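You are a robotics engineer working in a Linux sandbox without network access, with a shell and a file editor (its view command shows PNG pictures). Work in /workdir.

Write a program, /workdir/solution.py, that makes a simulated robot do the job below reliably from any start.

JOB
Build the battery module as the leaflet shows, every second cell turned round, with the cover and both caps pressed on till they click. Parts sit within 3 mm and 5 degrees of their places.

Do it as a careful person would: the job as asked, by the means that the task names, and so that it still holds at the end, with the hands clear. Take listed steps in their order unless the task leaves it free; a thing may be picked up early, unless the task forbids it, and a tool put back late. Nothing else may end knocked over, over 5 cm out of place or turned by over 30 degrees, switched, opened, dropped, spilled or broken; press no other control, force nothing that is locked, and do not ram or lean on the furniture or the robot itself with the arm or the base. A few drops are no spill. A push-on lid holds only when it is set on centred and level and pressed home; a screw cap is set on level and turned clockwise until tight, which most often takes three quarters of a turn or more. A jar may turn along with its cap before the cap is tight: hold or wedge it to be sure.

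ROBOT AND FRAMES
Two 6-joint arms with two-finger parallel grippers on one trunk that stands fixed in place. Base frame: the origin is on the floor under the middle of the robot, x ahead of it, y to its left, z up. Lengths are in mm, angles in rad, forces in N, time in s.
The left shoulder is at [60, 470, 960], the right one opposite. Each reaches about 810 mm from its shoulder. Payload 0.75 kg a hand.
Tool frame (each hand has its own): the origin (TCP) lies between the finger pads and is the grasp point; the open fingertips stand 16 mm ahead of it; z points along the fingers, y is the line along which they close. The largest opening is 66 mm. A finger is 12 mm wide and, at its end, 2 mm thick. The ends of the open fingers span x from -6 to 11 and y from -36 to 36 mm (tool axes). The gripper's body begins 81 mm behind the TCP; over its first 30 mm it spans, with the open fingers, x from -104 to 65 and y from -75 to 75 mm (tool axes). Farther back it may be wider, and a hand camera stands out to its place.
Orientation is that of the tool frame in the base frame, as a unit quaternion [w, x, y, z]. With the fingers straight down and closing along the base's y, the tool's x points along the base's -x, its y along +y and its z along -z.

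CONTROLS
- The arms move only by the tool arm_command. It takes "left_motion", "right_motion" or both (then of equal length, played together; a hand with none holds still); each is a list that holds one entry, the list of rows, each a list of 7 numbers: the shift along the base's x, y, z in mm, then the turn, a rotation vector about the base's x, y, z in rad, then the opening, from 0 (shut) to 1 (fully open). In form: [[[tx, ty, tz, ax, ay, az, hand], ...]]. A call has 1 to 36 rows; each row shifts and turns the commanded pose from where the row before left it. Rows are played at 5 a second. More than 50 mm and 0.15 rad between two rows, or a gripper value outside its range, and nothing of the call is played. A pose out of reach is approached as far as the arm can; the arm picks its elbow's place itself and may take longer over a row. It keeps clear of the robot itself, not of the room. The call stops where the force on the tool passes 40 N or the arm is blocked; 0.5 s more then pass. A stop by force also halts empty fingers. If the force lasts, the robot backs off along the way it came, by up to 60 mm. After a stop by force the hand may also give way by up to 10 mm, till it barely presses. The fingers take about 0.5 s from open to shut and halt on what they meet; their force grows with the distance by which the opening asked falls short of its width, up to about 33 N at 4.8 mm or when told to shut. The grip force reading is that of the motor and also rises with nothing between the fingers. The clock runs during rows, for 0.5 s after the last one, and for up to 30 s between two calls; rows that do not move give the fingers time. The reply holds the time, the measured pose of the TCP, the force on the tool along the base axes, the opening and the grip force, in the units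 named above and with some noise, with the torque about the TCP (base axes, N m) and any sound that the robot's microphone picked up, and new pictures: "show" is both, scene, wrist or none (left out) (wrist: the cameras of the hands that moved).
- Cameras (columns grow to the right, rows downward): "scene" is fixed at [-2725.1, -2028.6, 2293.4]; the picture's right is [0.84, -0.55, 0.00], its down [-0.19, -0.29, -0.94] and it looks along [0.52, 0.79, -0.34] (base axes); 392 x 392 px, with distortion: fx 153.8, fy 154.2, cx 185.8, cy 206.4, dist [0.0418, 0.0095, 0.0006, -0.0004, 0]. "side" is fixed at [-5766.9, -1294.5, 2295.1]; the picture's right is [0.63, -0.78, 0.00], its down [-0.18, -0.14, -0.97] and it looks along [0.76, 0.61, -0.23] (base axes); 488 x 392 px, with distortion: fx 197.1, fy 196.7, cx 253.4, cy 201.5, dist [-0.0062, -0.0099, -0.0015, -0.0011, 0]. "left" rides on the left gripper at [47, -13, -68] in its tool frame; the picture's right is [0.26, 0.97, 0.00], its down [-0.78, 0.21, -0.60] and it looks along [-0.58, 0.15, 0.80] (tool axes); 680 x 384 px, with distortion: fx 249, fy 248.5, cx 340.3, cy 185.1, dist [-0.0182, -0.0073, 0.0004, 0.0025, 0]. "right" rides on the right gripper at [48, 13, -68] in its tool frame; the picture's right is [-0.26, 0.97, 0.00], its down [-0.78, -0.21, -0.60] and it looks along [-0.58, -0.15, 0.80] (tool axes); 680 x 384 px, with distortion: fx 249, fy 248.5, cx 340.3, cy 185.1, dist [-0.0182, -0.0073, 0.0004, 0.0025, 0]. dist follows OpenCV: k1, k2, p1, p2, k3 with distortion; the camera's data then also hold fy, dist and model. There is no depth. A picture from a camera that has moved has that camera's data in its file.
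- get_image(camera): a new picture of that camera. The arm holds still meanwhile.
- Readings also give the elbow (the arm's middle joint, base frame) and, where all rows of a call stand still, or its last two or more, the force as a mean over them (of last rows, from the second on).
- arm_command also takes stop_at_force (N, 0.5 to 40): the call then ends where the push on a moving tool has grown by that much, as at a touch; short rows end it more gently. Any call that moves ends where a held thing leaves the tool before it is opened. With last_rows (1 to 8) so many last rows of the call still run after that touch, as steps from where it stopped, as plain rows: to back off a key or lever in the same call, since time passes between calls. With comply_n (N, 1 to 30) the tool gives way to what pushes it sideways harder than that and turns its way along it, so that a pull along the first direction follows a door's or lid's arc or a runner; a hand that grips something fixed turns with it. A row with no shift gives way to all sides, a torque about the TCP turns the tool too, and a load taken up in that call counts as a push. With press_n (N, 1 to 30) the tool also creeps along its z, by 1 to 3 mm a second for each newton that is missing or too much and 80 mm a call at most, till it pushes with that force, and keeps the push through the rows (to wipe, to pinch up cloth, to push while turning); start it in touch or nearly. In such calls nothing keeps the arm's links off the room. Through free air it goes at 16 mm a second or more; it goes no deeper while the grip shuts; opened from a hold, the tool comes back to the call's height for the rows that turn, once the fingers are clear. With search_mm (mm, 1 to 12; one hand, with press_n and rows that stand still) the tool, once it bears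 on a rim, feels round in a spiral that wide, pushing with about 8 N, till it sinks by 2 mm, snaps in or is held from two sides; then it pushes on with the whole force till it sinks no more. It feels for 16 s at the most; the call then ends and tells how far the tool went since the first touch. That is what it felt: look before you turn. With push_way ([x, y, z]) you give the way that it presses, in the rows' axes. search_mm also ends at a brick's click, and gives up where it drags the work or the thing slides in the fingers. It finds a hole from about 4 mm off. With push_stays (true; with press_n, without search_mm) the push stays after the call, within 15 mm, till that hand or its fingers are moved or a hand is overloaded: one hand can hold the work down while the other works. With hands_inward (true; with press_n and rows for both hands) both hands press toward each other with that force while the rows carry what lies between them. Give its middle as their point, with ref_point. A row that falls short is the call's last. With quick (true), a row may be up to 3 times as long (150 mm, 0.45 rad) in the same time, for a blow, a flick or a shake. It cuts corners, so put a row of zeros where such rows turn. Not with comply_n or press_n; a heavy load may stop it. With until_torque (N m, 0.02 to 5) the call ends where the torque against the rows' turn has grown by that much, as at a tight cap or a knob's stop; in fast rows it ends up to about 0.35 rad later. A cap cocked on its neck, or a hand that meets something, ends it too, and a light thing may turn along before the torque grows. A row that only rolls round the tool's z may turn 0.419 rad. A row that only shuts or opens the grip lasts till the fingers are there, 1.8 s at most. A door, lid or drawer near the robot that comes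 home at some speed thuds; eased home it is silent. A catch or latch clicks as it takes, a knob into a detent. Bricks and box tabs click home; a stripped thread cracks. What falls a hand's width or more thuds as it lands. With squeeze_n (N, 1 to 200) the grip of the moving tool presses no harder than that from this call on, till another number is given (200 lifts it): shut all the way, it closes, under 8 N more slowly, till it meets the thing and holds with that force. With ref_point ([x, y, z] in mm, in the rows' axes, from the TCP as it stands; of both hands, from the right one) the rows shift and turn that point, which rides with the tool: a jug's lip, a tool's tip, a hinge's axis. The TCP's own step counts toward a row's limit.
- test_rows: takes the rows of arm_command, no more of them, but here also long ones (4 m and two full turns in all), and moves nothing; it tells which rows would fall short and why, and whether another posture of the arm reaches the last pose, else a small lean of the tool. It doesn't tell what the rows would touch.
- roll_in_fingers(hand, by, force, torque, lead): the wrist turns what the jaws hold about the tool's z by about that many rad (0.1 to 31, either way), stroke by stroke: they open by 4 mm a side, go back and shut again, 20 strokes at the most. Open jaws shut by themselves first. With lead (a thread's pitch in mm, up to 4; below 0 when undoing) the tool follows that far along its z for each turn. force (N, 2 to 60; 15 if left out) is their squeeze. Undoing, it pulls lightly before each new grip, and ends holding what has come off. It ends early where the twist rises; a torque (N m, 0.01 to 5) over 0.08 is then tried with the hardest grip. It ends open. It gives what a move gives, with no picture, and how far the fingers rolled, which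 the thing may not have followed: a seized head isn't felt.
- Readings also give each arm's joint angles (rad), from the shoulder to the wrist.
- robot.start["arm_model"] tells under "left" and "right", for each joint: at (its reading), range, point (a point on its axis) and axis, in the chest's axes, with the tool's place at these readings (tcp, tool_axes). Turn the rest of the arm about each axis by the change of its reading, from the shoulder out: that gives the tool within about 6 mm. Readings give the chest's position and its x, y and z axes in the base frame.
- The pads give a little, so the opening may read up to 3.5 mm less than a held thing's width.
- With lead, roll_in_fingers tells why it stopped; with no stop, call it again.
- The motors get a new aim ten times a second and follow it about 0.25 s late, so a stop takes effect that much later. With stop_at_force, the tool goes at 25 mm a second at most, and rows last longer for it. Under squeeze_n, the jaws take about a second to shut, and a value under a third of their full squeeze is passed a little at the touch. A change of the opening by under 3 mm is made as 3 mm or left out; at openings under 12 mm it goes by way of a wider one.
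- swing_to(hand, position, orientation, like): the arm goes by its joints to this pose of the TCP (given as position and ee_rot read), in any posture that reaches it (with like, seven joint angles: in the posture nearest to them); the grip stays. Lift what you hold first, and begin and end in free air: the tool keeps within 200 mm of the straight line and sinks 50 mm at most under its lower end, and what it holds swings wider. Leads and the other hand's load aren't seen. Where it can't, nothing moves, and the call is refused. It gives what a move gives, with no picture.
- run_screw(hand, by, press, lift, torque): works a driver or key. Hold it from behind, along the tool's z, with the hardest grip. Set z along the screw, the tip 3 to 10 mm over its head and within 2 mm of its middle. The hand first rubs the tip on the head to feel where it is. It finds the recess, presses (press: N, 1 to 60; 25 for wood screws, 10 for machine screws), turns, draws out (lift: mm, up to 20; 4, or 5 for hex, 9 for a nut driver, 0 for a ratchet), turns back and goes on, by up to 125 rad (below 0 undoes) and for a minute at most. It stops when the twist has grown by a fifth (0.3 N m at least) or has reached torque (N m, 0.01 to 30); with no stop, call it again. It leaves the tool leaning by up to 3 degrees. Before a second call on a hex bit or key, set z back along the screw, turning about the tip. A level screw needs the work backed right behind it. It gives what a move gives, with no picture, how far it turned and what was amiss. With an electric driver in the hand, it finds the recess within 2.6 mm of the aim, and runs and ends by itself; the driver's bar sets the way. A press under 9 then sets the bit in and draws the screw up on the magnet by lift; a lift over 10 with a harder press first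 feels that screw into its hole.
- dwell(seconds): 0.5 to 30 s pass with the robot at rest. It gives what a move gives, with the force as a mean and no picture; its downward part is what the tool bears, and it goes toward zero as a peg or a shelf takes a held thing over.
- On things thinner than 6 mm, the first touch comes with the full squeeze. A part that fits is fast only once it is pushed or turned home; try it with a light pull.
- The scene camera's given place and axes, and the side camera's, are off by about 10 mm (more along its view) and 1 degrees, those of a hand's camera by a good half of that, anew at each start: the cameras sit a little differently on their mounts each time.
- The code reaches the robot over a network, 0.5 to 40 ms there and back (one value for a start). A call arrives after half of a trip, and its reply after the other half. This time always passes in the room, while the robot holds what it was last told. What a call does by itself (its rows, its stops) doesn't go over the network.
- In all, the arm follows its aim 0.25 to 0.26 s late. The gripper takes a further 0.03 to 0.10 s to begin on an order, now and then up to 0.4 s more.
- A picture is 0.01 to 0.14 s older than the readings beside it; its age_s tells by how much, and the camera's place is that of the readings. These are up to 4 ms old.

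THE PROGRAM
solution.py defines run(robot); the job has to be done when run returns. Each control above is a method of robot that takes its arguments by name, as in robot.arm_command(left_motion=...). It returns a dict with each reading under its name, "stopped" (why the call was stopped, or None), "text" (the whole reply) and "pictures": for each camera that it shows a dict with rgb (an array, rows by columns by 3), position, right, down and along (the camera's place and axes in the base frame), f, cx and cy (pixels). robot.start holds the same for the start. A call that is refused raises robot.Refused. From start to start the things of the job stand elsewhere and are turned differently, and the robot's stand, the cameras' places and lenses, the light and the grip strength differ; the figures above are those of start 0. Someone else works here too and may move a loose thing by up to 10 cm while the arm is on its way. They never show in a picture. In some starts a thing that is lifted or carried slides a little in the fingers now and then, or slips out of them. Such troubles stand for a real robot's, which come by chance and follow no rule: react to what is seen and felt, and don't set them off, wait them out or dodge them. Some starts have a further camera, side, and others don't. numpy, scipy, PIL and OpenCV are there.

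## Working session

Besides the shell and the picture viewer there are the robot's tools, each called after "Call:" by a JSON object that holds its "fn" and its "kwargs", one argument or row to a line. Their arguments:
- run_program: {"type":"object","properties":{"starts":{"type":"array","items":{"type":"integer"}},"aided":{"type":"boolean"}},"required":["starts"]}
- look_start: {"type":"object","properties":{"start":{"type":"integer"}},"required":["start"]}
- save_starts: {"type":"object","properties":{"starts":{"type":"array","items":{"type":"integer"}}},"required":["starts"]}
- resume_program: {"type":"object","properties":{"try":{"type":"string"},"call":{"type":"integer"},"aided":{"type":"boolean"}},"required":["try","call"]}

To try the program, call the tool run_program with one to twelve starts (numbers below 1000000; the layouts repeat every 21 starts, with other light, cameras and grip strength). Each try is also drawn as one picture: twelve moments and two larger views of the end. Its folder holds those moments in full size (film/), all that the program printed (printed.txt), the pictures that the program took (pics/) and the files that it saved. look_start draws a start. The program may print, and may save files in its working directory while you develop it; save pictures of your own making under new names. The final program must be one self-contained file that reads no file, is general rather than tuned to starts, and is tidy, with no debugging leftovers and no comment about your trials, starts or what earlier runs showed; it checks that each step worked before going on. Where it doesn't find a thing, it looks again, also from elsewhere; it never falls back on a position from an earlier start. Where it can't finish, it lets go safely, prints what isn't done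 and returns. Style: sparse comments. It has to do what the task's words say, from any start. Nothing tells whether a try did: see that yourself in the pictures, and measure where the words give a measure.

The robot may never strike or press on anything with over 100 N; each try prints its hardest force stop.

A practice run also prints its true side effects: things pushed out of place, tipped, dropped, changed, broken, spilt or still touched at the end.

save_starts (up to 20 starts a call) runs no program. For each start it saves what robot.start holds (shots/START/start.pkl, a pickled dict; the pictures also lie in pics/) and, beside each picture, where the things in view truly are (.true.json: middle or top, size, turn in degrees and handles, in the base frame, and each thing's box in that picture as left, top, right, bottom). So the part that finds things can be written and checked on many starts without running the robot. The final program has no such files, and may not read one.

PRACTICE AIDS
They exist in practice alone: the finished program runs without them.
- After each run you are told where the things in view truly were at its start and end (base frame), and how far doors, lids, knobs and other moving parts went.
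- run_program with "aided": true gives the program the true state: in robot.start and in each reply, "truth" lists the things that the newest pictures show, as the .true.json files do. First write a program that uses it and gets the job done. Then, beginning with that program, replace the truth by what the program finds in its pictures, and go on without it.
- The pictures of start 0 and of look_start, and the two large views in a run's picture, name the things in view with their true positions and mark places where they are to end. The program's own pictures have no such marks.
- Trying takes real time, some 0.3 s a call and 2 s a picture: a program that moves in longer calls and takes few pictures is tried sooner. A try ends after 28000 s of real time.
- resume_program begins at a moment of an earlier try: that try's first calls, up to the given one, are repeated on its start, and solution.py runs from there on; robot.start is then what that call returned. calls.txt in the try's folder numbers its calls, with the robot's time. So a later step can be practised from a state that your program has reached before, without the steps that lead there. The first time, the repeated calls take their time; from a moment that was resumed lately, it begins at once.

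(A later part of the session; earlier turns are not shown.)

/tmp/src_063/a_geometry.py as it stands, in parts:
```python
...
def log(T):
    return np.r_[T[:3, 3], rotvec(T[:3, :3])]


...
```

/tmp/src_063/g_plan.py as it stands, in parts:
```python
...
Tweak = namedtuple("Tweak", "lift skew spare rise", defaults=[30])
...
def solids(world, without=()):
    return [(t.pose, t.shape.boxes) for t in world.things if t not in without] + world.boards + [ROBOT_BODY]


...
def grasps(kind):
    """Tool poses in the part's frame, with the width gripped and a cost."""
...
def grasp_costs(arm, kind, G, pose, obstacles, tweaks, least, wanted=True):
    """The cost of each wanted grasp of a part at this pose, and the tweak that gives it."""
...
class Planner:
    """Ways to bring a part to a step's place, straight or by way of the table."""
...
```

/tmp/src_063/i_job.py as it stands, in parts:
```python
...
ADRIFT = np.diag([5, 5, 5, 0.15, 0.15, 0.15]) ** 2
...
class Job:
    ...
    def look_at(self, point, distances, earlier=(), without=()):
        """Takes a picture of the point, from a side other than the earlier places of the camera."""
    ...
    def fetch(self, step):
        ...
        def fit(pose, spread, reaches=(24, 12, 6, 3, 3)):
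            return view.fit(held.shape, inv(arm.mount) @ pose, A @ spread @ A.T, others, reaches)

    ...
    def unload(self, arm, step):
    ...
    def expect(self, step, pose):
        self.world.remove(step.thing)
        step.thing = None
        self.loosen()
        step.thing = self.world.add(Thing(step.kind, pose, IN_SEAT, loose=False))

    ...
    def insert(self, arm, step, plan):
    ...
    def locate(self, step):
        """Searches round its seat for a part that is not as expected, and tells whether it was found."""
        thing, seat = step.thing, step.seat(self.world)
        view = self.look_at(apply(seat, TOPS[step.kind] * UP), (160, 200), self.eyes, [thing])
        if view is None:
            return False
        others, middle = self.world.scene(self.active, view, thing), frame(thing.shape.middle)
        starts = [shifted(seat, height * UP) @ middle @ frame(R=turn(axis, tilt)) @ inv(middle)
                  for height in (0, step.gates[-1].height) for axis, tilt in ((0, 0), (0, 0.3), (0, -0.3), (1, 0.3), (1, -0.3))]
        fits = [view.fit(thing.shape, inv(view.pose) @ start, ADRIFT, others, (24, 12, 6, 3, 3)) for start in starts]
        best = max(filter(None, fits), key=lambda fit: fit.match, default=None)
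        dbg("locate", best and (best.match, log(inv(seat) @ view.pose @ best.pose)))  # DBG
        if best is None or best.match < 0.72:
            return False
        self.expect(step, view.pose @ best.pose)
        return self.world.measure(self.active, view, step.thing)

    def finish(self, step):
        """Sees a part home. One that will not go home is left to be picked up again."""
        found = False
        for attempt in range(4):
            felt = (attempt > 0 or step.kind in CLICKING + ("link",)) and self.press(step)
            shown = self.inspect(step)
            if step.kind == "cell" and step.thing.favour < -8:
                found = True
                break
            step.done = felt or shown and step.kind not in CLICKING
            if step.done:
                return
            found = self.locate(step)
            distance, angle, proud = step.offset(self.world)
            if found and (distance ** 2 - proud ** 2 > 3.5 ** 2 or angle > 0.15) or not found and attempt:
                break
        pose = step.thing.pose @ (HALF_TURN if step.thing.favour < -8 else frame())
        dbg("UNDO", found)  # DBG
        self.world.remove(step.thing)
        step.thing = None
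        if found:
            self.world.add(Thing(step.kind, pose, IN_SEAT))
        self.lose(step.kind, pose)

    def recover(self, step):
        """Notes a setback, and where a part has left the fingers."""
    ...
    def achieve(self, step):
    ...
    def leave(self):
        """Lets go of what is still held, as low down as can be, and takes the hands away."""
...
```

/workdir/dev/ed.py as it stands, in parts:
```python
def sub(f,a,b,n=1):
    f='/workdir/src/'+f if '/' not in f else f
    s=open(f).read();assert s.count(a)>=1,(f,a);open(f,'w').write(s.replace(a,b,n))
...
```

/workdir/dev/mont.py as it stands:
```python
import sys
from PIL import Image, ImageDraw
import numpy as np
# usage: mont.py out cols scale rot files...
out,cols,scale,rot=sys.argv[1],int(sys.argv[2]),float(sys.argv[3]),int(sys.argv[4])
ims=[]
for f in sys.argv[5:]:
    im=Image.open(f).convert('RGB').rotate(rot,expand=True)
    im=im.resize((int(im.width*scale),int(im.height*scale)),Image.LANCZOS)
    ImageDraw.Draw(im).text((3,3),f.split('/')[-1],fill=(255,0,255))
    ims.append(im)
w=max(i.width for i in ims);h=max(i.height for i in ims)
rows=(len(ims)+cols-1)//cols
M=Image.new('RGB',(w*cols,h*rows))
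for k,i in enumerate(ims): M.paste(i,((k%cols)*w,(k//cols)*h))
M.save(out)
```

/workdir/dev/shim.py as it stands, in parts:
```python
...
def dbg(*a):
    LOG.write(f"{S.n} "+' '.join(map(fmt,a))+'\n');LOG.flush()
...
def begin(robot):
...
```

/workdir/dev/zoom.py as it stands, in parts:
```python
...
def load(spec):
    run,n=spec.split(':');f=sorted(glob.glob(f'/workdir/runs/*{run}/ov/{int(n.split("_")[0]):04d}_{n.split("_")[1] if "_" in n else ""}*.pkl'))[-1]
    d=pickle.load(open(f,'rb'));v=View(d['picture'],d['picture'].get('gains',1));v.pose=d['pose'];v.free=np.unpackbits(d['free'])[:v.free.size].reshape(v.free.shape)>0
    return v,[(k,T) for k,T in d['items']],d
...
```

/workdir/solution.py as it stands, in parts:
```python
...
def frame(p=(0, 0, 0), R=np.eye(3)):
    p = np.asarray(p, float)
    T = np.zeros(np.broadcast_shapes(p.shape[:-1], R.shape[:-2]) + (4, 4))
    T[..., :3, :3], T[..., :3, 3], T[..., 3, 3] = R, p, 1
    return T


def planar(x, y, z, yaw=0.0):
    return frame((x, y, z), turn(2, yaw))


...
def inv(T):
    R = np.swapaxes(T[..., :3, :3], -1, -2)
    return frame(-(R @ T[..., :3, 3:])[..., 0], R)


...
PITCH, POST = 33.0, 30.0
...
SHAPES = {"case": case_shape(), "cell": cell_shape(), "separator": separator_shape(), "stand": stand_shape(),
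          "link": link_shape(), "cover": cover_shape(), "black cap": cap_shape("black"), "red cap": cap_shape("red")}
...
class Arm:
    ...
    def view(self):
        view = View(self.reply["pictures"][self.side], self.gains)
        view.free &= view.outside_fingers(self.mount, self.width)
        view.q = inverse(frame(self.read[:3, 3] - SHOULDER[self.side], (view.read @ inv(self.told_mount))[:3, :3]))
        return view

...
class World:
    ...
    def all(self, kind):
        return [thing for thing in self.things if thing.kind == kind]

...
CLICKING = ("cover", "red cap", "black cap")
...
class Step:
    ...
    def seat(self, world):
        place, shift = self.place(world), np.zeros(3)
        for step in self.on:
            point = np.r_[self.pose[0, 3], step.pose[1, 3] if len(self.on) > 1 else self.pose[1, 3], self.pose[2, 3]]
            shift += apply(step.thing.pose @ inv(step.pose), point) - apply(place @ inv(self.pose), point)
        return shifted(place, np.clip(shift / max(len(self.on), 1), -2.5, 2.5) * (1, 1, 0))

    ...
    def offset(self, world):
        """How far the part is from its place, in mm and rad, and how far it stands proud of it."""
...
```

View /tmp/a.png

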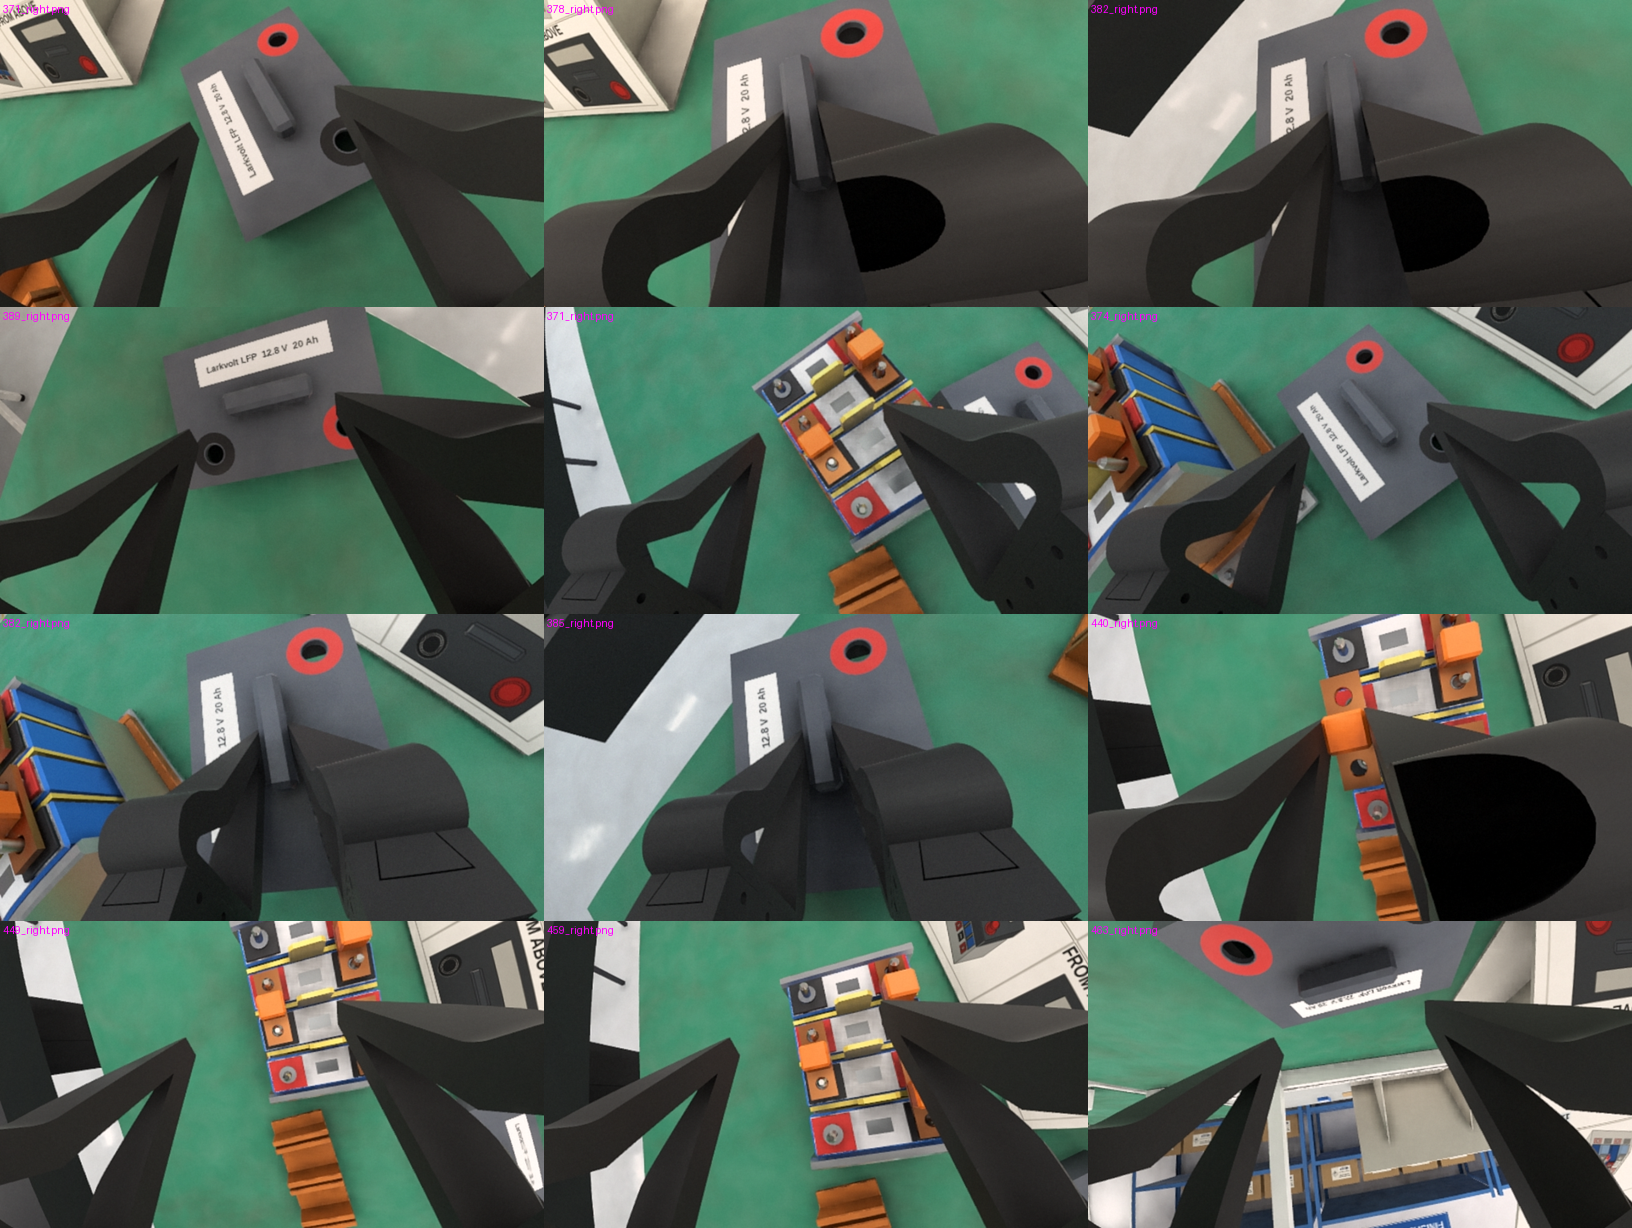

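```bash
cd /workdir; grep -n "dbg(" src/i_job.py | tail -7 | cut -c1-230; python3 - <<'E'
import glob,collections
C=collections.Counter();odd=[]
for f in sorted(glob.glob('runs/0[456]*/log.txt')):
    k=None;seq=[]
    def flush():
        if k and seq:
            C[k,len(seq)]+=1
            if k=='link' and len(seq)>1: odd.append((f[5:18],seq))
    for l in open(f):
        p=l.split()
        if len(p)<2: continue
        if p[1]=='==' and p[2]!='above': flush();k=p[2];seq=[]
        if p[1] in('inspect','locate') : seq.append(l.strip()[:70])
    flush()
print(sorted(C.items()))
for o in odd[-12:]: print(o)
E
grep -n "def measure" -A34 src/f_world.py | cut -d- -f2- | grep -v "# DBG"; grep -n "def lose" -A12 src/i_job.py| cut -d- -f2-; grep -n "def loosen" -A5 src/i_job.py | cut -d- -f2-; grep -n "def refind" -A22 src/i_job.py | cut -d- -f2-; grep -E "^(ADRIFT|GATES|TOPS|HARDEST)" -A1 src/*.py | cut -c1-200; grep -n "== link" runs/061_start3025/log.txt runs/060_start3015/log.txt; python3 dev/mont.py /tmp/a.png 2 0.7 0 runs/063_start3045/pics/{358,368}_right.png
```

```text
507:        dbg("touch", arm.side, np.degrees(np.arccos(-T[2, 2])), touch)  # DBG
511:            dbg("lean", force, now[:3], arm.force)  # DBG
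532:            dbg("inspect", step.thing.seen, step.offset(self.world), true(step))  # DBG
545:        dbg("locate", best and (best.match, log(inv(seat) @ view.pose @ best.pose)))  # DBG
568:        dbg("UNDO", found)  # DBG
585:                dbg("DROPPED", held.kind, T[:3, 3])  # DBG
616:                dbg("TROUBLE", str(trouble)[:100])  # DBG
[(('black', 1), 59), (('black', 4), 2), (('cell', 1), 4), (('cover', 1), 59), (('cover', 3), 1), (('link', 1), 176), (('link', 2), 2), (('link', 3), 2), (('red', 1), 59), (('red', 7), 1), (('separator', 1), 3), (('separator', 2), 1), (('separator', 4), 2), (('separator', 5), 2), (('separator', 7), 1), (('separator', 8), 1)]
('051_start5014', ['342 inspect 0.62 2.79 0.01 1.77 true (-2.0 -1.0 0.0)', '344 inspect 1.28 3.09 0.01 2.11 true (-2.0 -1.0 0.0)', '346 inspect 1.28 3.10 0.01 2.12 true (-2.0 -1.0 0.0)'])
('051_start6016', ['387 inspect 0.76 2.72 0.04 2.11 true (-2.0 -1.0 0.0)', '389 inspect 1.54 2.75 0.04 2.11 true (-2.0 -1.0 0.0)', '393 inspect 2.24 1.94 0.03 0.94 true (-2.0 -1.0 0.0)'])
('056_start7018', ['313 inspect 0.74 2.73 0.01 2.47 true (-2.0 -1.0 0.0)', '315 inspect 1.40 1.62 0.00 0.61 true (-2.0 -1.0 0.0)'])
('061_start3025', ['339 inspect 0.00 0.64 0.00 -0.18 true (0.0 -1.0 0.0)', '341 inspect 0.62 0.85 0.02 -0.76 true (0.0 -1.0 0.0)'])
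142:    def measure(self, arm, view, thing, start=None):
        """Fits a thing to the picture and keeps the sighting if it is good."""
        expected, J, columns = self.linearise(arm, view.q, thing.pose)
        J, columns = np.c_[J, np.eye(6)], np.r_[columns, thing.index + np.arange(6)]
        spread = 2 * J @ self.covariance[np.ix_(columns, columns)] @ J.T + 4 * NOISE
        doubt = np.sqrt(np.trace(spread[:3, :3])) * view.focal[0] / norm(apply(expected, thing.shape.middle))
        reaches = (7, 3, 3) if start is not None else (5, 3) if doubt < 2 else (10, 5, 3) if doubt < 6 else (24, 12, 6, 3)
        others = self.scene(arm, view, thing)
        fit = view.fit(thing.shape, expected, spread, others, reaches, start)
        if fit is None or fit.match < 0.55 or fit.hits < 12:
            return False
        shown, alike, _ = view.agreement([(thing.shape, fit.pose)] + others)
        if thing.kind == "separator" and not thing.loose:  # only its thin top shows
            thing.stray |= view.stray(fit.pose, others) > 25
            alike += 0.4 * (fit.match > 0.75)
        if shown < 0.08 * thing.loose or alike + max(fit.match - 0.75, 0) * (fit.hits > 40) < 0.6:
            return False
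        H = fit.information / 2
        soft = np.linalg.solve(np.eye(6) + H @ NOISE, H)
        offset = np.linalg.solve(H + 1e-3 * np.linalg.inv(spread), fit.gradient / 2)
        self.sightings.append(Sighting(arm, view.q, thing, fit.pose, (soft + soft.T) / 2, offset))
        thing.seen += fit.match * min(shown, 0.8)
        if thing.kind in ("cell", "cover"):
            thing.favour += view.favour([(thing.shape, fit.pose)] + others)
        view.measured[thing] = fit.match
        return True

    def observe(self, arm, view, kinds=KINDS):
        """Checks the known things against a picture, and searches it for those that are lacking."""
        view.pose = arm.pose(view.q) @ arm.mount
        gone = []
        for thing in sorted(self.things, key=lambda t: -norm(t.shape.high - t.shape.low)):
            items = [(thing.shape, inv(view.pose) @ thing.pose)] + self.scene(arm, view, thing)
            shown, _, bare = view.agreement(items)
            if shown < (0.1 if thing.loose else 0.02) or norm(items[0][1][:3, 3]) > 620 or thing in view.measured:
114:    def lose(self, kind, pose):
        """Notes where a part has got away, and looks for it there."""
        self.world.fallen.add(kind)
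        self.world.lost[kind] = apply(pose, SHAPES[kind].middle)[:2]
        for stand in self.world.all("stand") * (kind == "separator"):
            self.world.remove(stand)
            self.world.add(Thing("stand", stand.pose, SHOVED))
        if kind in self.world.lacking():
            with suppress(Trouble):
                self.hunt(kind, 4)

    # ------------------------------------------------------------ picking

407:    def loosen(self):
        """Allows for the module having given a little."""
        self.world.renew(self.world.all("case")[0])
        for step in self.steps:
            step.thing = step.thing and self.world.renew(step.thing)

244:    def refind(self, arm, view, thing):
        """Allows for a part having been nudged; if it still does not fit, here or from elsewhere, it is searched for."""
        self.world.remove(thing)
        thing = self.world.add(Thing(thing.kind, thing.pose, NUDGED))
        if self.world.measure(arm, view, thing):
            self.misses.pop()
            return self.world.adjust(2)
        self.confirm(thing)

    def confirm(self, thing):
        view = thing in self.world.things and self.look_at(thing.middle(), (170, 250), self.eyes, [thing])
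        if view and thing not in view.measured:
            self.world.remove(thing)
            self.lose(thing.kind, thing.pose)

    def lift(self, arm, skew):
        held = arm.held
        if arm.overload(arm.q, held.weight) > 0.3 or not held.firm:
            self.draw_in(arm)
        if held.firm:
            self.shift(arm, shifted(arm.tool(), 40 * UP), 10, look=True)
            self.check_grip(arm, 1, [held.pose @ planar(0, 0, 0, -share * skew) for share in (1, 0.5) if skew])

src/h_steps.py:GATES = {"cell": [Gate(95, 3.0, 2.4), Gate(56, 2.6, 2.4), Gate(18, 2.6, 1.3, snug=True)],
src/h_steps.py-         "cell by the wall": [Gate(95, 3.0, 2.2, 3.5, -1.6, 0.015), Gate(56, 2.6, 2.2, 3.5, -0.8, 0.02),
--
src/h_steps.py:HARDEST = {"cell": 16, "separator": 7, "link": 23}
src/h_steps.py:TOPS = {"cell": 95.0, "separator": 93.2, "link": 16.0, "cover": 51.0, "red cap": 22.0, "black cap": 22.0}
src/h_steps.py-
--
src/i_job.py:ADRIFT = np.diag([5, 5, 5, 0.15, 0.15, 0.15]) ** 2
src/i_job.py-ASKEW = np.diag([2, 2, 2, 0.1, 0.1, 0.1]) ** 2
runs/061_start3025/log.txt:154:286 == link 1-2 t=849 cpu=90 381MB
runs/061_start3025/log.txt:159:297 == link 1-2 t=880 cpu=95 381MB
runs/061_start3025/log.txt:166:304 == link 1-2 t=902 cpu=98 381MB
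runs/061_start3025/log.txt:170:314 == link 3-4 t=928 cpu=100 381MB
runs/061_start3025/log.txt:175:323 == link 3-4 t=960 cpu=106 381MB
runs/061_start3025/log.txt:182:330 == link 3-4 t=982 cpu=108 381MB
runs/061_start3025/log.txt:187:341 == link 2-3 t=1021 cpu=112 381MB
runs/061_start3025/log.txt:192:350 == link 2-3 t=1049 cpu=117 381MB
runs/061_start3025/log.txt:199:359 == link 2-3 t=1072 cpu=120 381MB
runs/060_start3015/log.txt:140:264 == link 1-2 t=884 cpu=72 356MB
runs/060_start3015/log.txt:145:273 == link 1-2 t=910 cpu=79 356MB
runs/060_start3015/log.txt:154:288 == link 1-2 t=959 cpu=81 356MB
runs/060_start3015/log.txt:158:299 == link 3-4 t=1002 cpu=83 356MB
runs/060_start3015/log.txt:163:310 == link 3-4 t=1035 cpu=88 356MB
runs/060_start3015/log.txt:170:319 == link 3-4 t=1068 cpu=91 356MB
runs/060_start3015/log.txt:174:328 == link 2-3 t=1095 cpu=93 356MB
runs/060_start3015/log.txt:179:341 == link 2-3 t=1134 cpu=102 356MB
runs/060_start3015/log.txt:186:352 == link 2-3 t=1168 cpu=105 356MB
```

View /tmp/a.png

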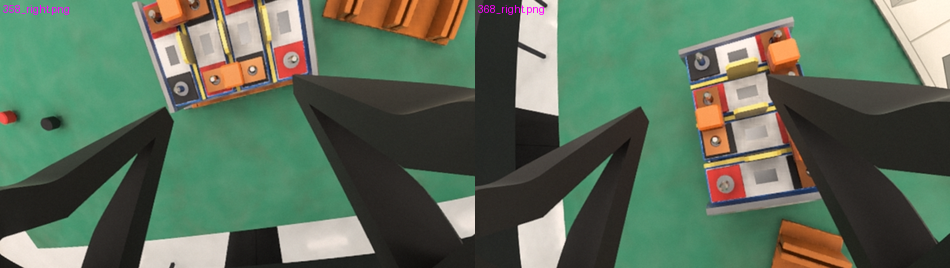

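```bash
cd /workdir/dev; python3 - <<'E'
from ed import *
sub('i_job.py','''        fits = [view.fit(thing.shape, inv(view.pose) @ start, ADRIFT''','''        if step.kind == "link":  # it may hang on one post only
            starts += [seat @ planar(x, 0, 0, yaw) @ frame((-x, 0, 0))
                       for x in (-PITCH / 2, PITCH / 2) for yaw in np.linspace(-1.5, 1.5, 10)]
        fits = [view.fit(thing.shape, inv(view.pose) @ start, ADRIFT''')
sub('i_job.py','''            step.done = felt or shown and step.kind not in CLICKING
''','''            if step.kind == "link":  # one that is askew can be pressed just as low
                felt = felt and step.thing.seen > 0 and step.offset(self.world)[1] < 0.1
            step.done = felt or shown and step.kind not in CLICKING
''')
E
cat > sol_askew.py <<'E'
import sys
sys.path.insert(0,'/workdir/dev')
from shim import *
def run(robot):
    job,S,resumed=begin(robot)
    try:
        step=next(s for s in job.steps if not s.done)
        right,on=step.pose,step.on
        yaw=-0.5 if '3025' in os.getcwd() else 0.7
        x=-PITCH/2
        step.pose,step.on=right@planar(x,0,0,yaw)@frame((-x,0,0)),()
        job.dead_ends=[]
        for _ in range(8):
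            if step.thing: break
            c=next((a for a in job.arms if a.held),None)
            try: job.unload(c,step) if c else job.fetch(step)
            except Trouble as t: dbg('T',t);job.recover(step)
        step.pose,step.on=right,on
        job.expect(step,step.seat(job.world));dbg('INJECTED')
        job.achieve(step)
        job.look_at(step.seat(job.world)[:3,3],(160,200),[],[step.thing])
        job.leave()
        dbg('FINISHED');print('finished')
    except Exception: dbg(traceback.format_exc());print(traceback.format_exc()[-40:])
E
cd /workdir; python3 dev/build.py; cp dev/sol_askew.py solution.py
```

```text
(no output)
```

Call:
{"fn": "resume_program", "kwargs": {
  "try": "runs/061_start3025",
  "call": 341,
  "aided": true
}}

```text
start 3025: the program ran to its end; ended at 1400 s after 70 calls; force stops 0; side effects: none; picture: runs/065_start3025/film.png
truly, at the start (base frame, mm): slim prismatic cell middle [448.0, -62.0, 795.0], turned 31.0 degrees; slim prismatic cell middle [513.0, 94.0, 795.0], turned 57.0 degrees; slim prismatic cell middle [610.0, 181.0, 795.0], turned 83.0 degrees; slim prismatic cell middle [394.0, 146.0, 795.0], turned -175.0 degrees; cell separator middle [480.0, -228.0, 792.0], turned -93.0 degrees; push-on link middle [727.0, -321.0, 748.0], turned 35.0 degrees; cell separator middle [477.0, -288.0, 792.0], turned -93.0 degrees; push-on link middle [567.0, -427.0, 748.0], turned 78.0 degrees; cell separator middle [474.0, -348.0, 792.0], turned -93.0 degrees; push-on link middle [632.0, -469.0, 748.0], turned 59.0 degrees; module cover middle [698.0, -186.0, 765.0], turned 82.0 degrees; module case middle [555.0, -100.0, 798.0], turned -90.0 degrees; separator stand middle [477.0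, -288.0, 755.0], turned -93.0 degrees
truly, at the end (base frame, mm): slim prismatic cell middle [554.0, -51.0, 808.0], turned -90.0 degrees; slim prismatic cell middle [554.0, -84.0, 808.0], turned 90.0 degrees; slim prismatic cell middle [555.0, -150.0, 808.0], turned 90.0 degrees; slim prismatic cell middle [555.0, -117.0, 808.0], turned -90.0 degrees; cell separator middle [555.0, -69.0, 819.0], turned -90.0 degrees; push-on link middle [532.0, -103.0, 859.0], turned 63.0 degrees; cell separator middle [556.0, -135.0, 819.0], turned -90.0 degrees; push-on link middle [584.0, -134.0, 860.0], turned 90.0 degrees; cell separator middle [556.0, -101.0, 819.0], turned 90.0 degrees; push-on link middle [584.0, -68.0, 860.0], turned 90.0 degrees; module cover middle [698.0, -186.0, 765.0], turned 82.0 degrees; module case middle [554.0, -100.0, 798.0], turned -90.0 degrees; separator stand middle [477.0, -288.0, 755.0], turned -93.0 degrees
he link 2-3 does not get into its place
```

```bash
cd /workdir; r=$(ls -d runs/06[5-9]_* | tail -1); echo $r; cut -c1-150 $r/log.txt | grep -v " lean " | head -70; python3 dev/mont.py /tmp/a.png 3 0.75 0 $(ls $r/pics/*.png | tail -12)
```

```text
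runs/065_start3025
341 pick link 2-3 right (725.6 -318.4 740.0) cost 2.3 0 8 True tilt 40 18.20 over 0.0 q2 0.93 
347 at pick [-0.8 0.2 0.5 | 0.0 0.1 -0.0]
348 width 17.00 [-0.2 0.1 0.8 | 0.0 -0.0 0.0]
350 grip 0.83 122 [0.4 -0.0 -0.1 | 0.1 -0.4 -0.1] 17.00
350 place link 2-3 (531.0 -99.8 852.1) cost 0.6 7 True over 0.0 q2 1.44
352 == above t=1070 cpu=8 131MB
352 grip 0.91 126 [0.1 -0.1 0.1 | 0.0 -0.1 -0.0] 17.00
354 gate 12 (0.0 0.0) True [0.2 -0.5 3.4 | 0.0 0.2 0.2] [-0.7 0.5 -7.5 | 0.4 0.9 -0.0]
354 end [-0.6 0.4 4.5 | 0.4 0.9 -0.0] (2.6 0.9 -1.0)
358 placed 0.68 0.91 0.03 -0.74 true (0.1 0.0 -2.0)
358 INJECTED
358 == link 2-3 t=1083 cpu=12 135MB
362 touch right 20.00 [-1.4 -0.3 0.3 | -0.4 0.7 0.1]
367 inspect 0.00 0.71 0.00 0.13 true (8.0 -3.0 -2.0)
369 inspect 0.00 0.66 0.00 0.04 true (8.0 -3.0 -2.0)
371 inspect 0.00 0.71 0.00 0.06 true (8.0 -3.0 -2.0)
373 locate 0.91 [-2.7 -7.1 0.5 | 1.9 5.9 -26.1]
373 UNDO True
373 == link 2-3 t=1134 cpu=21 157MB
375 TROUBLE no way to pick the link
375 == link 2-3 t=1149 cpu=28 157MB
377 TROUBLE no way to pick the link
377 == link 2-3 t=1165 cpu=36 157MB
379 TROUBLE no way to pick the link
379 == link 2-3 t=1178 cpu=43 157MB
381 TROUBLE no way to pick the link
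381 == link 2-3 t=1189 cpu=50 157MB
383 TROUBLE no way to pick the link
383 == link 2-3 t=1205 cpu=57 157MB
385 TROUBLE no way to pick the link
385 == link 2-3 t=1218 cpu=64 157MB
387 TROUBLE no way to pick the link
387 == link 2-3 t=1234 cpu=71 157MB
389 TROUBLE no way to pick the link
389 == link 2-3 t=1246 cpu=79 157MB
391 TROUBLE no way to pick the link
391 == link 2-3 t=1259 cpu=86 157MB
393 TROUBLE no way to pick the link
393 == link 2-3 t=1274 cpu=94 157MB
395 TROUBLE no way to pick the link
395 == link 2-3 t=1288 cpu=101 157MB
397 TROUBLE no way to pick the link
397 == link 2-3 t=1304 cpu=109 157MB
399 TROUBLE no way to pick the link
399 == link 2-3 t=1317 cpu=116 157MB
401 TROUBLE no way to pick the link
401 == link 2-3 t=1330 cpu=124 157MB
403 TROUBLE no way to pick the link
403 == link 2-3 t=1346 cpu=132 157MB
405 TROUBLE no way to pick the link
405 == link 2-3 t=1360 cpu=139 157MB
407 TROUBLE no way to pick the link
407 == link 2-3 t=1375 cpu=146 157MB
409 TROUBLE no way to pick the link
409 == link 2-3 t=1388 cpu=154 157MB
411 TROUBLE no way to pick the link
411 Traceback (most recent call last):
  File "solution.py", line 20, in run
    job.achieve(step)
    ~~~~~~~~~~~^^^^^^
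  File "/workdir/main.py", line 2443, in achieve
    raise Stuck(f"the {step.name} does not get into its place")
main.Stuck: the link 2-3 does not get into its place
```

View /tmp/a.png

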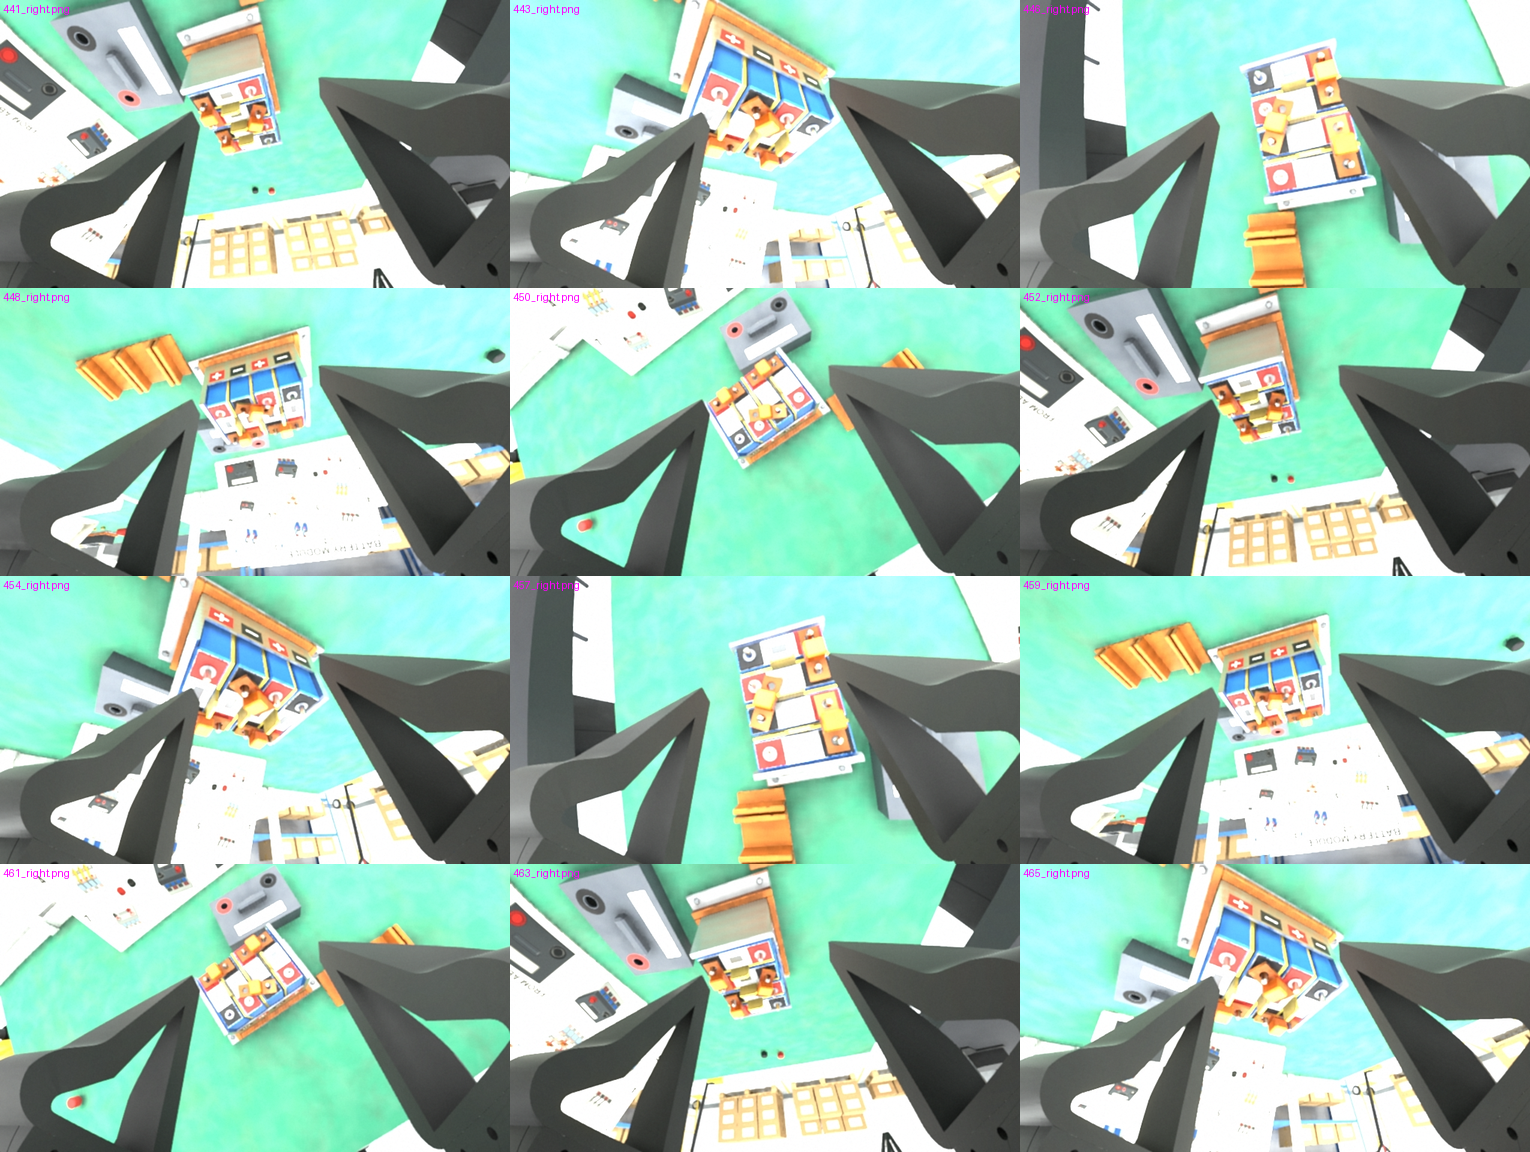

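```bash
cd /workdir; cp /tmp/final_063.py solution.py; grep -n "^PICKS" -A2 src/g_plan.py; grep -n "^Tweak" src/g_plan.py; grep -n "def grasp(self" -A50 src/i_job.py | cut -d- -f2- | grep -v "# DBG" | sed -n 12,50p; cat > dev/t_askew.py <<'E'
import sys;sys.path.insert(0,'/workdir/dev')
from data import *
job=pickle.load(open(glob.glob('/workdir/runs/065_start3025/ck/0375*')[0],'rb'))[1];w=job.world
for t in w.things: t.shape=SHAPES[t.kind]
step=next(s for s in job.steps if not s.done);t=[t for t in w.all('link') if t.loose][0];G=grasps('link');P=Planner(w,step);seat=step.seat(w)
print(log(inv(seat)@t.pose).round(2))
for name,pose in [('seen',t.pose)]+[((x,yaw),seat@planar(x,0,0,yaw)@frame((-x,0,0))) for x in(-PITCH/2,PITCH/2) for yaw in (-.55,.55,-.35,.35)]:
  out=[]
  for tw,least in ((Tweak(0,0,3),2),(Tweak(0,0,3),0.5),(Tweak(0,0,2),0.1),(Tweak(0,0,2),-1),(Tweak(3,0,3),2),(Tweak(3,0,2),0.5),(Tweak(5,0,2),0.5)):
    c=[grasp_costs(a,'link',G,pose,solids(w,[t]),[tw],least)[0] for a in w.arms]
    out.append('%d/%d'%(sum(np.isfinite(x).sum() for x in c),sum(np.isfinite(x+P.placing[a][0]).sum() for x,a in zip(c,w.arms))))
  print(name,out)
E
cd dev; timeout 100 python3 t_askew.py
```

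```text
10:PICKS = [Tweak(0, 0, 8)] + [Tweak(0, s * skew, spare) for skew in (0.15, 0.3, 0.45, 0.6) for s in (1, -1) for spare in (26, 9)]
11-ROBOT_BODY = (frame(), np.array([[(-300, 200), (-700, 700), (500, 832)]], float))
12-PAD, GAZE = np.array([3.5, 0, 10]), np.array([-0.5, 0, 0.86])
7:Tweak = namedtuple("Tweak", "lift skew spare rise", defaults=[30])
            return False
        self.misses.append((arm, T))
        if thing not in view.measured:
            self.refind(arm, view, thing)
            raise Trouble(f"the {thing.kind} does not show as expected")
        if room(arm, arm.joints(T[None]), hand_balls(opening), solids(self.world, [thing]))[0] < 0:
            raise Trouble(f"something is in the way of the {thing.kind}")
        pad = frame(apply(T, PAD), turn(2, np.arctan2(T[1, 1], T[0, 1])))
        arm.grip(opening, 2)
        over = arm.joints(shifted(T, 18 * UP))
        leg = straight(arm, arm.tool(), arm.pose(over))
        if room(arm, leg, hand_balls(arm.width), solids(self.world)).min() > 3:
            self.glide(arm, [leg], 14, learn=0.3)
        else:
            self.move(arm, over)
        arm.settle(shifted(pad, 18 * UP), inv(T) @ pad, (2.5, 2.5, 3, 0.03, 0.03, 0.03), 3)
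        self.shift(arm, T, 8)
        arm.settle(pad, inv(T) @ pad, (1.5, 1.5, 1.2, 0.03, 0.03, 0.03), 5)
        if norm(arm.error(pad, inv(T) @ pad)[:3]) > 8:
            raise Trouble(f"the hand does not get to the {thing.kind}")
        if thing.kind == "separator" and held.width > 15 and not thing.upright():
            arm.dip(4)
        arm.grip(0, 6)
        if not max(held.width - 4.5, 0.6) < arm.width < held.width + 9:
            arm.grip(max(opening, arm.width + 8))
            self.shift(arm, shifted(arm.tool(), 35 * UP))
            self.world.remove(thing)
            self.lose(thing.kind, thing.pose)
            raise Trouble(f"missed the {thing.kind}")
        held.pose = inv(arm.tool()) @ pose
        held.pose[1, 3] -= apply(held.pose @ inv(pose), pad[:3, 3])[1]
        held.pose = inv(unspun(held.kind, inv(held.pose[None]))[0])
        self.world.remove(thing)
        arm.held, held.width = held, max(held.width, arm.width)
        return True

    def refind(self, arm, view, thing):
[-2.13 -6.47 -0.76  0.04  0.1  -0.46]
seen ['0/0', '0/0', '14/13', '48/28', '0/0', '21/20', '47/33']
(-16.5, -0.55) ['0/0', '10/0', '37/25', '87/45', '2/0', '50/27', '91/49']
(-16.5, 0.55) ['11/0', '31/2', '49/20', '77/40', '28/0', '56/22', '69/33']
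(-16.5, -0.35) ['0/0', '0/0', '22/21', '72/46', '0/0', '32/31', '68/53']
(-16.5, 0.35) ['25/0', '31/2', '56/30', '102/63', '29/0', '77/45', '98/62']
(16.5, -0.55) ['0/0', '12/0', '19/6', '96/51', '16/0', '44/19', '86/43']
(16.5, 0.55) ['0/0', '9/3', '19/13', '36/27', '4/0', '23/17', '33/27']
(16.5, -0.35) ['13/0', '18/0', '28/9', '105/59', '21/0', '53/28', '89/49']
(16.5, 0.35) ['0/0', '0/0', '14/14', '57/38', '0/0', '24/21', '70/53']
```

```bash
cd /workdir; ls; ls src dev | head -100; cmp solution.py /tmp/final_063.py; wc -l solution.py src/*; diff -r src /tmp/src_063
```

```text
__pycache__
dev
main.py
pics
runs
shots
solution.py
src
start0
dev:
__pycache__
arm0.py
ba.py
ba2.py
build.py
bundle.py
c2.py
cam13.pkl
cam15.pkl
cast.py
cast2.py
colstat.py
crop.py
data.py
drift.py
drops.py
ed.py
edges.py
fake.py
final.py
final_056.py
final_063.py
fingerfit.py
gt.py
hue.py
inject.py
kd.pkl
kin.py
lay.py
mkcaps.py
mkseps.py
mkset.py
models.py
mont.py
obj.pkl
ov.py
ovs.py
par.pkl
pecks.py
rec.py
rep.py
shapefit.py
shim.py
slips.py
sol_askew.py
sol_collect.py
sol_drop.py
sol_one.py
sol_peek.py
sol_std.py
t_askew.py
t_calls.py
t_caps.py
t_caps2.py
t_cellshape.py
t_cov.py
t_drop.py
t_far.py
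t_glare.py
t_grip.py
t_links.py
t_loop.py
t_near.py
t_near2.py
t_plan.py
t_rel.py
t_replan.py
t_see.py
t_sepoff.py
t_seps.py
t_slide.py
t_slip.py
t_stock.py
t_survey.py
tr.py
vis.py
zoom.py

src:
a_geometry.py
b_shapes.py
c_vision.py
d_search.py
e_arm.py
f_world.py
g_plan.py
h_steps.py
i_job.py
  2436 solution.py
   163 src/a_geometry.py
   150 src/b_shapes.py
   325 src/c_vision.py
   124 src/d_search.py
   237 src/e_arm.py
   309 src/f_world.py
   433 src/g_plan.py
    61 src/h_steps.py
   655 src/i_job.py
  4893 total
diff -r src/i_job.py /tmp/src_063/i_job.py
543,545d542
<         if step.kind == "link":  # it may hang on one post only
<             starts += [seat @ planar(x, 0, 0, yaw) @ frame((-x, 0, 0))
<                        for x in (-PITCH / 2, PITCH / 2) for yaw in np.linspace(-1.5, 1.5, 10)]
563,564d559
<             if step.kind == "link":  # one that is askew can be pressed just as low
<                 felt = felt and step.thing.seen > 0 and step.offset(self.world)[1] < 0.1
```

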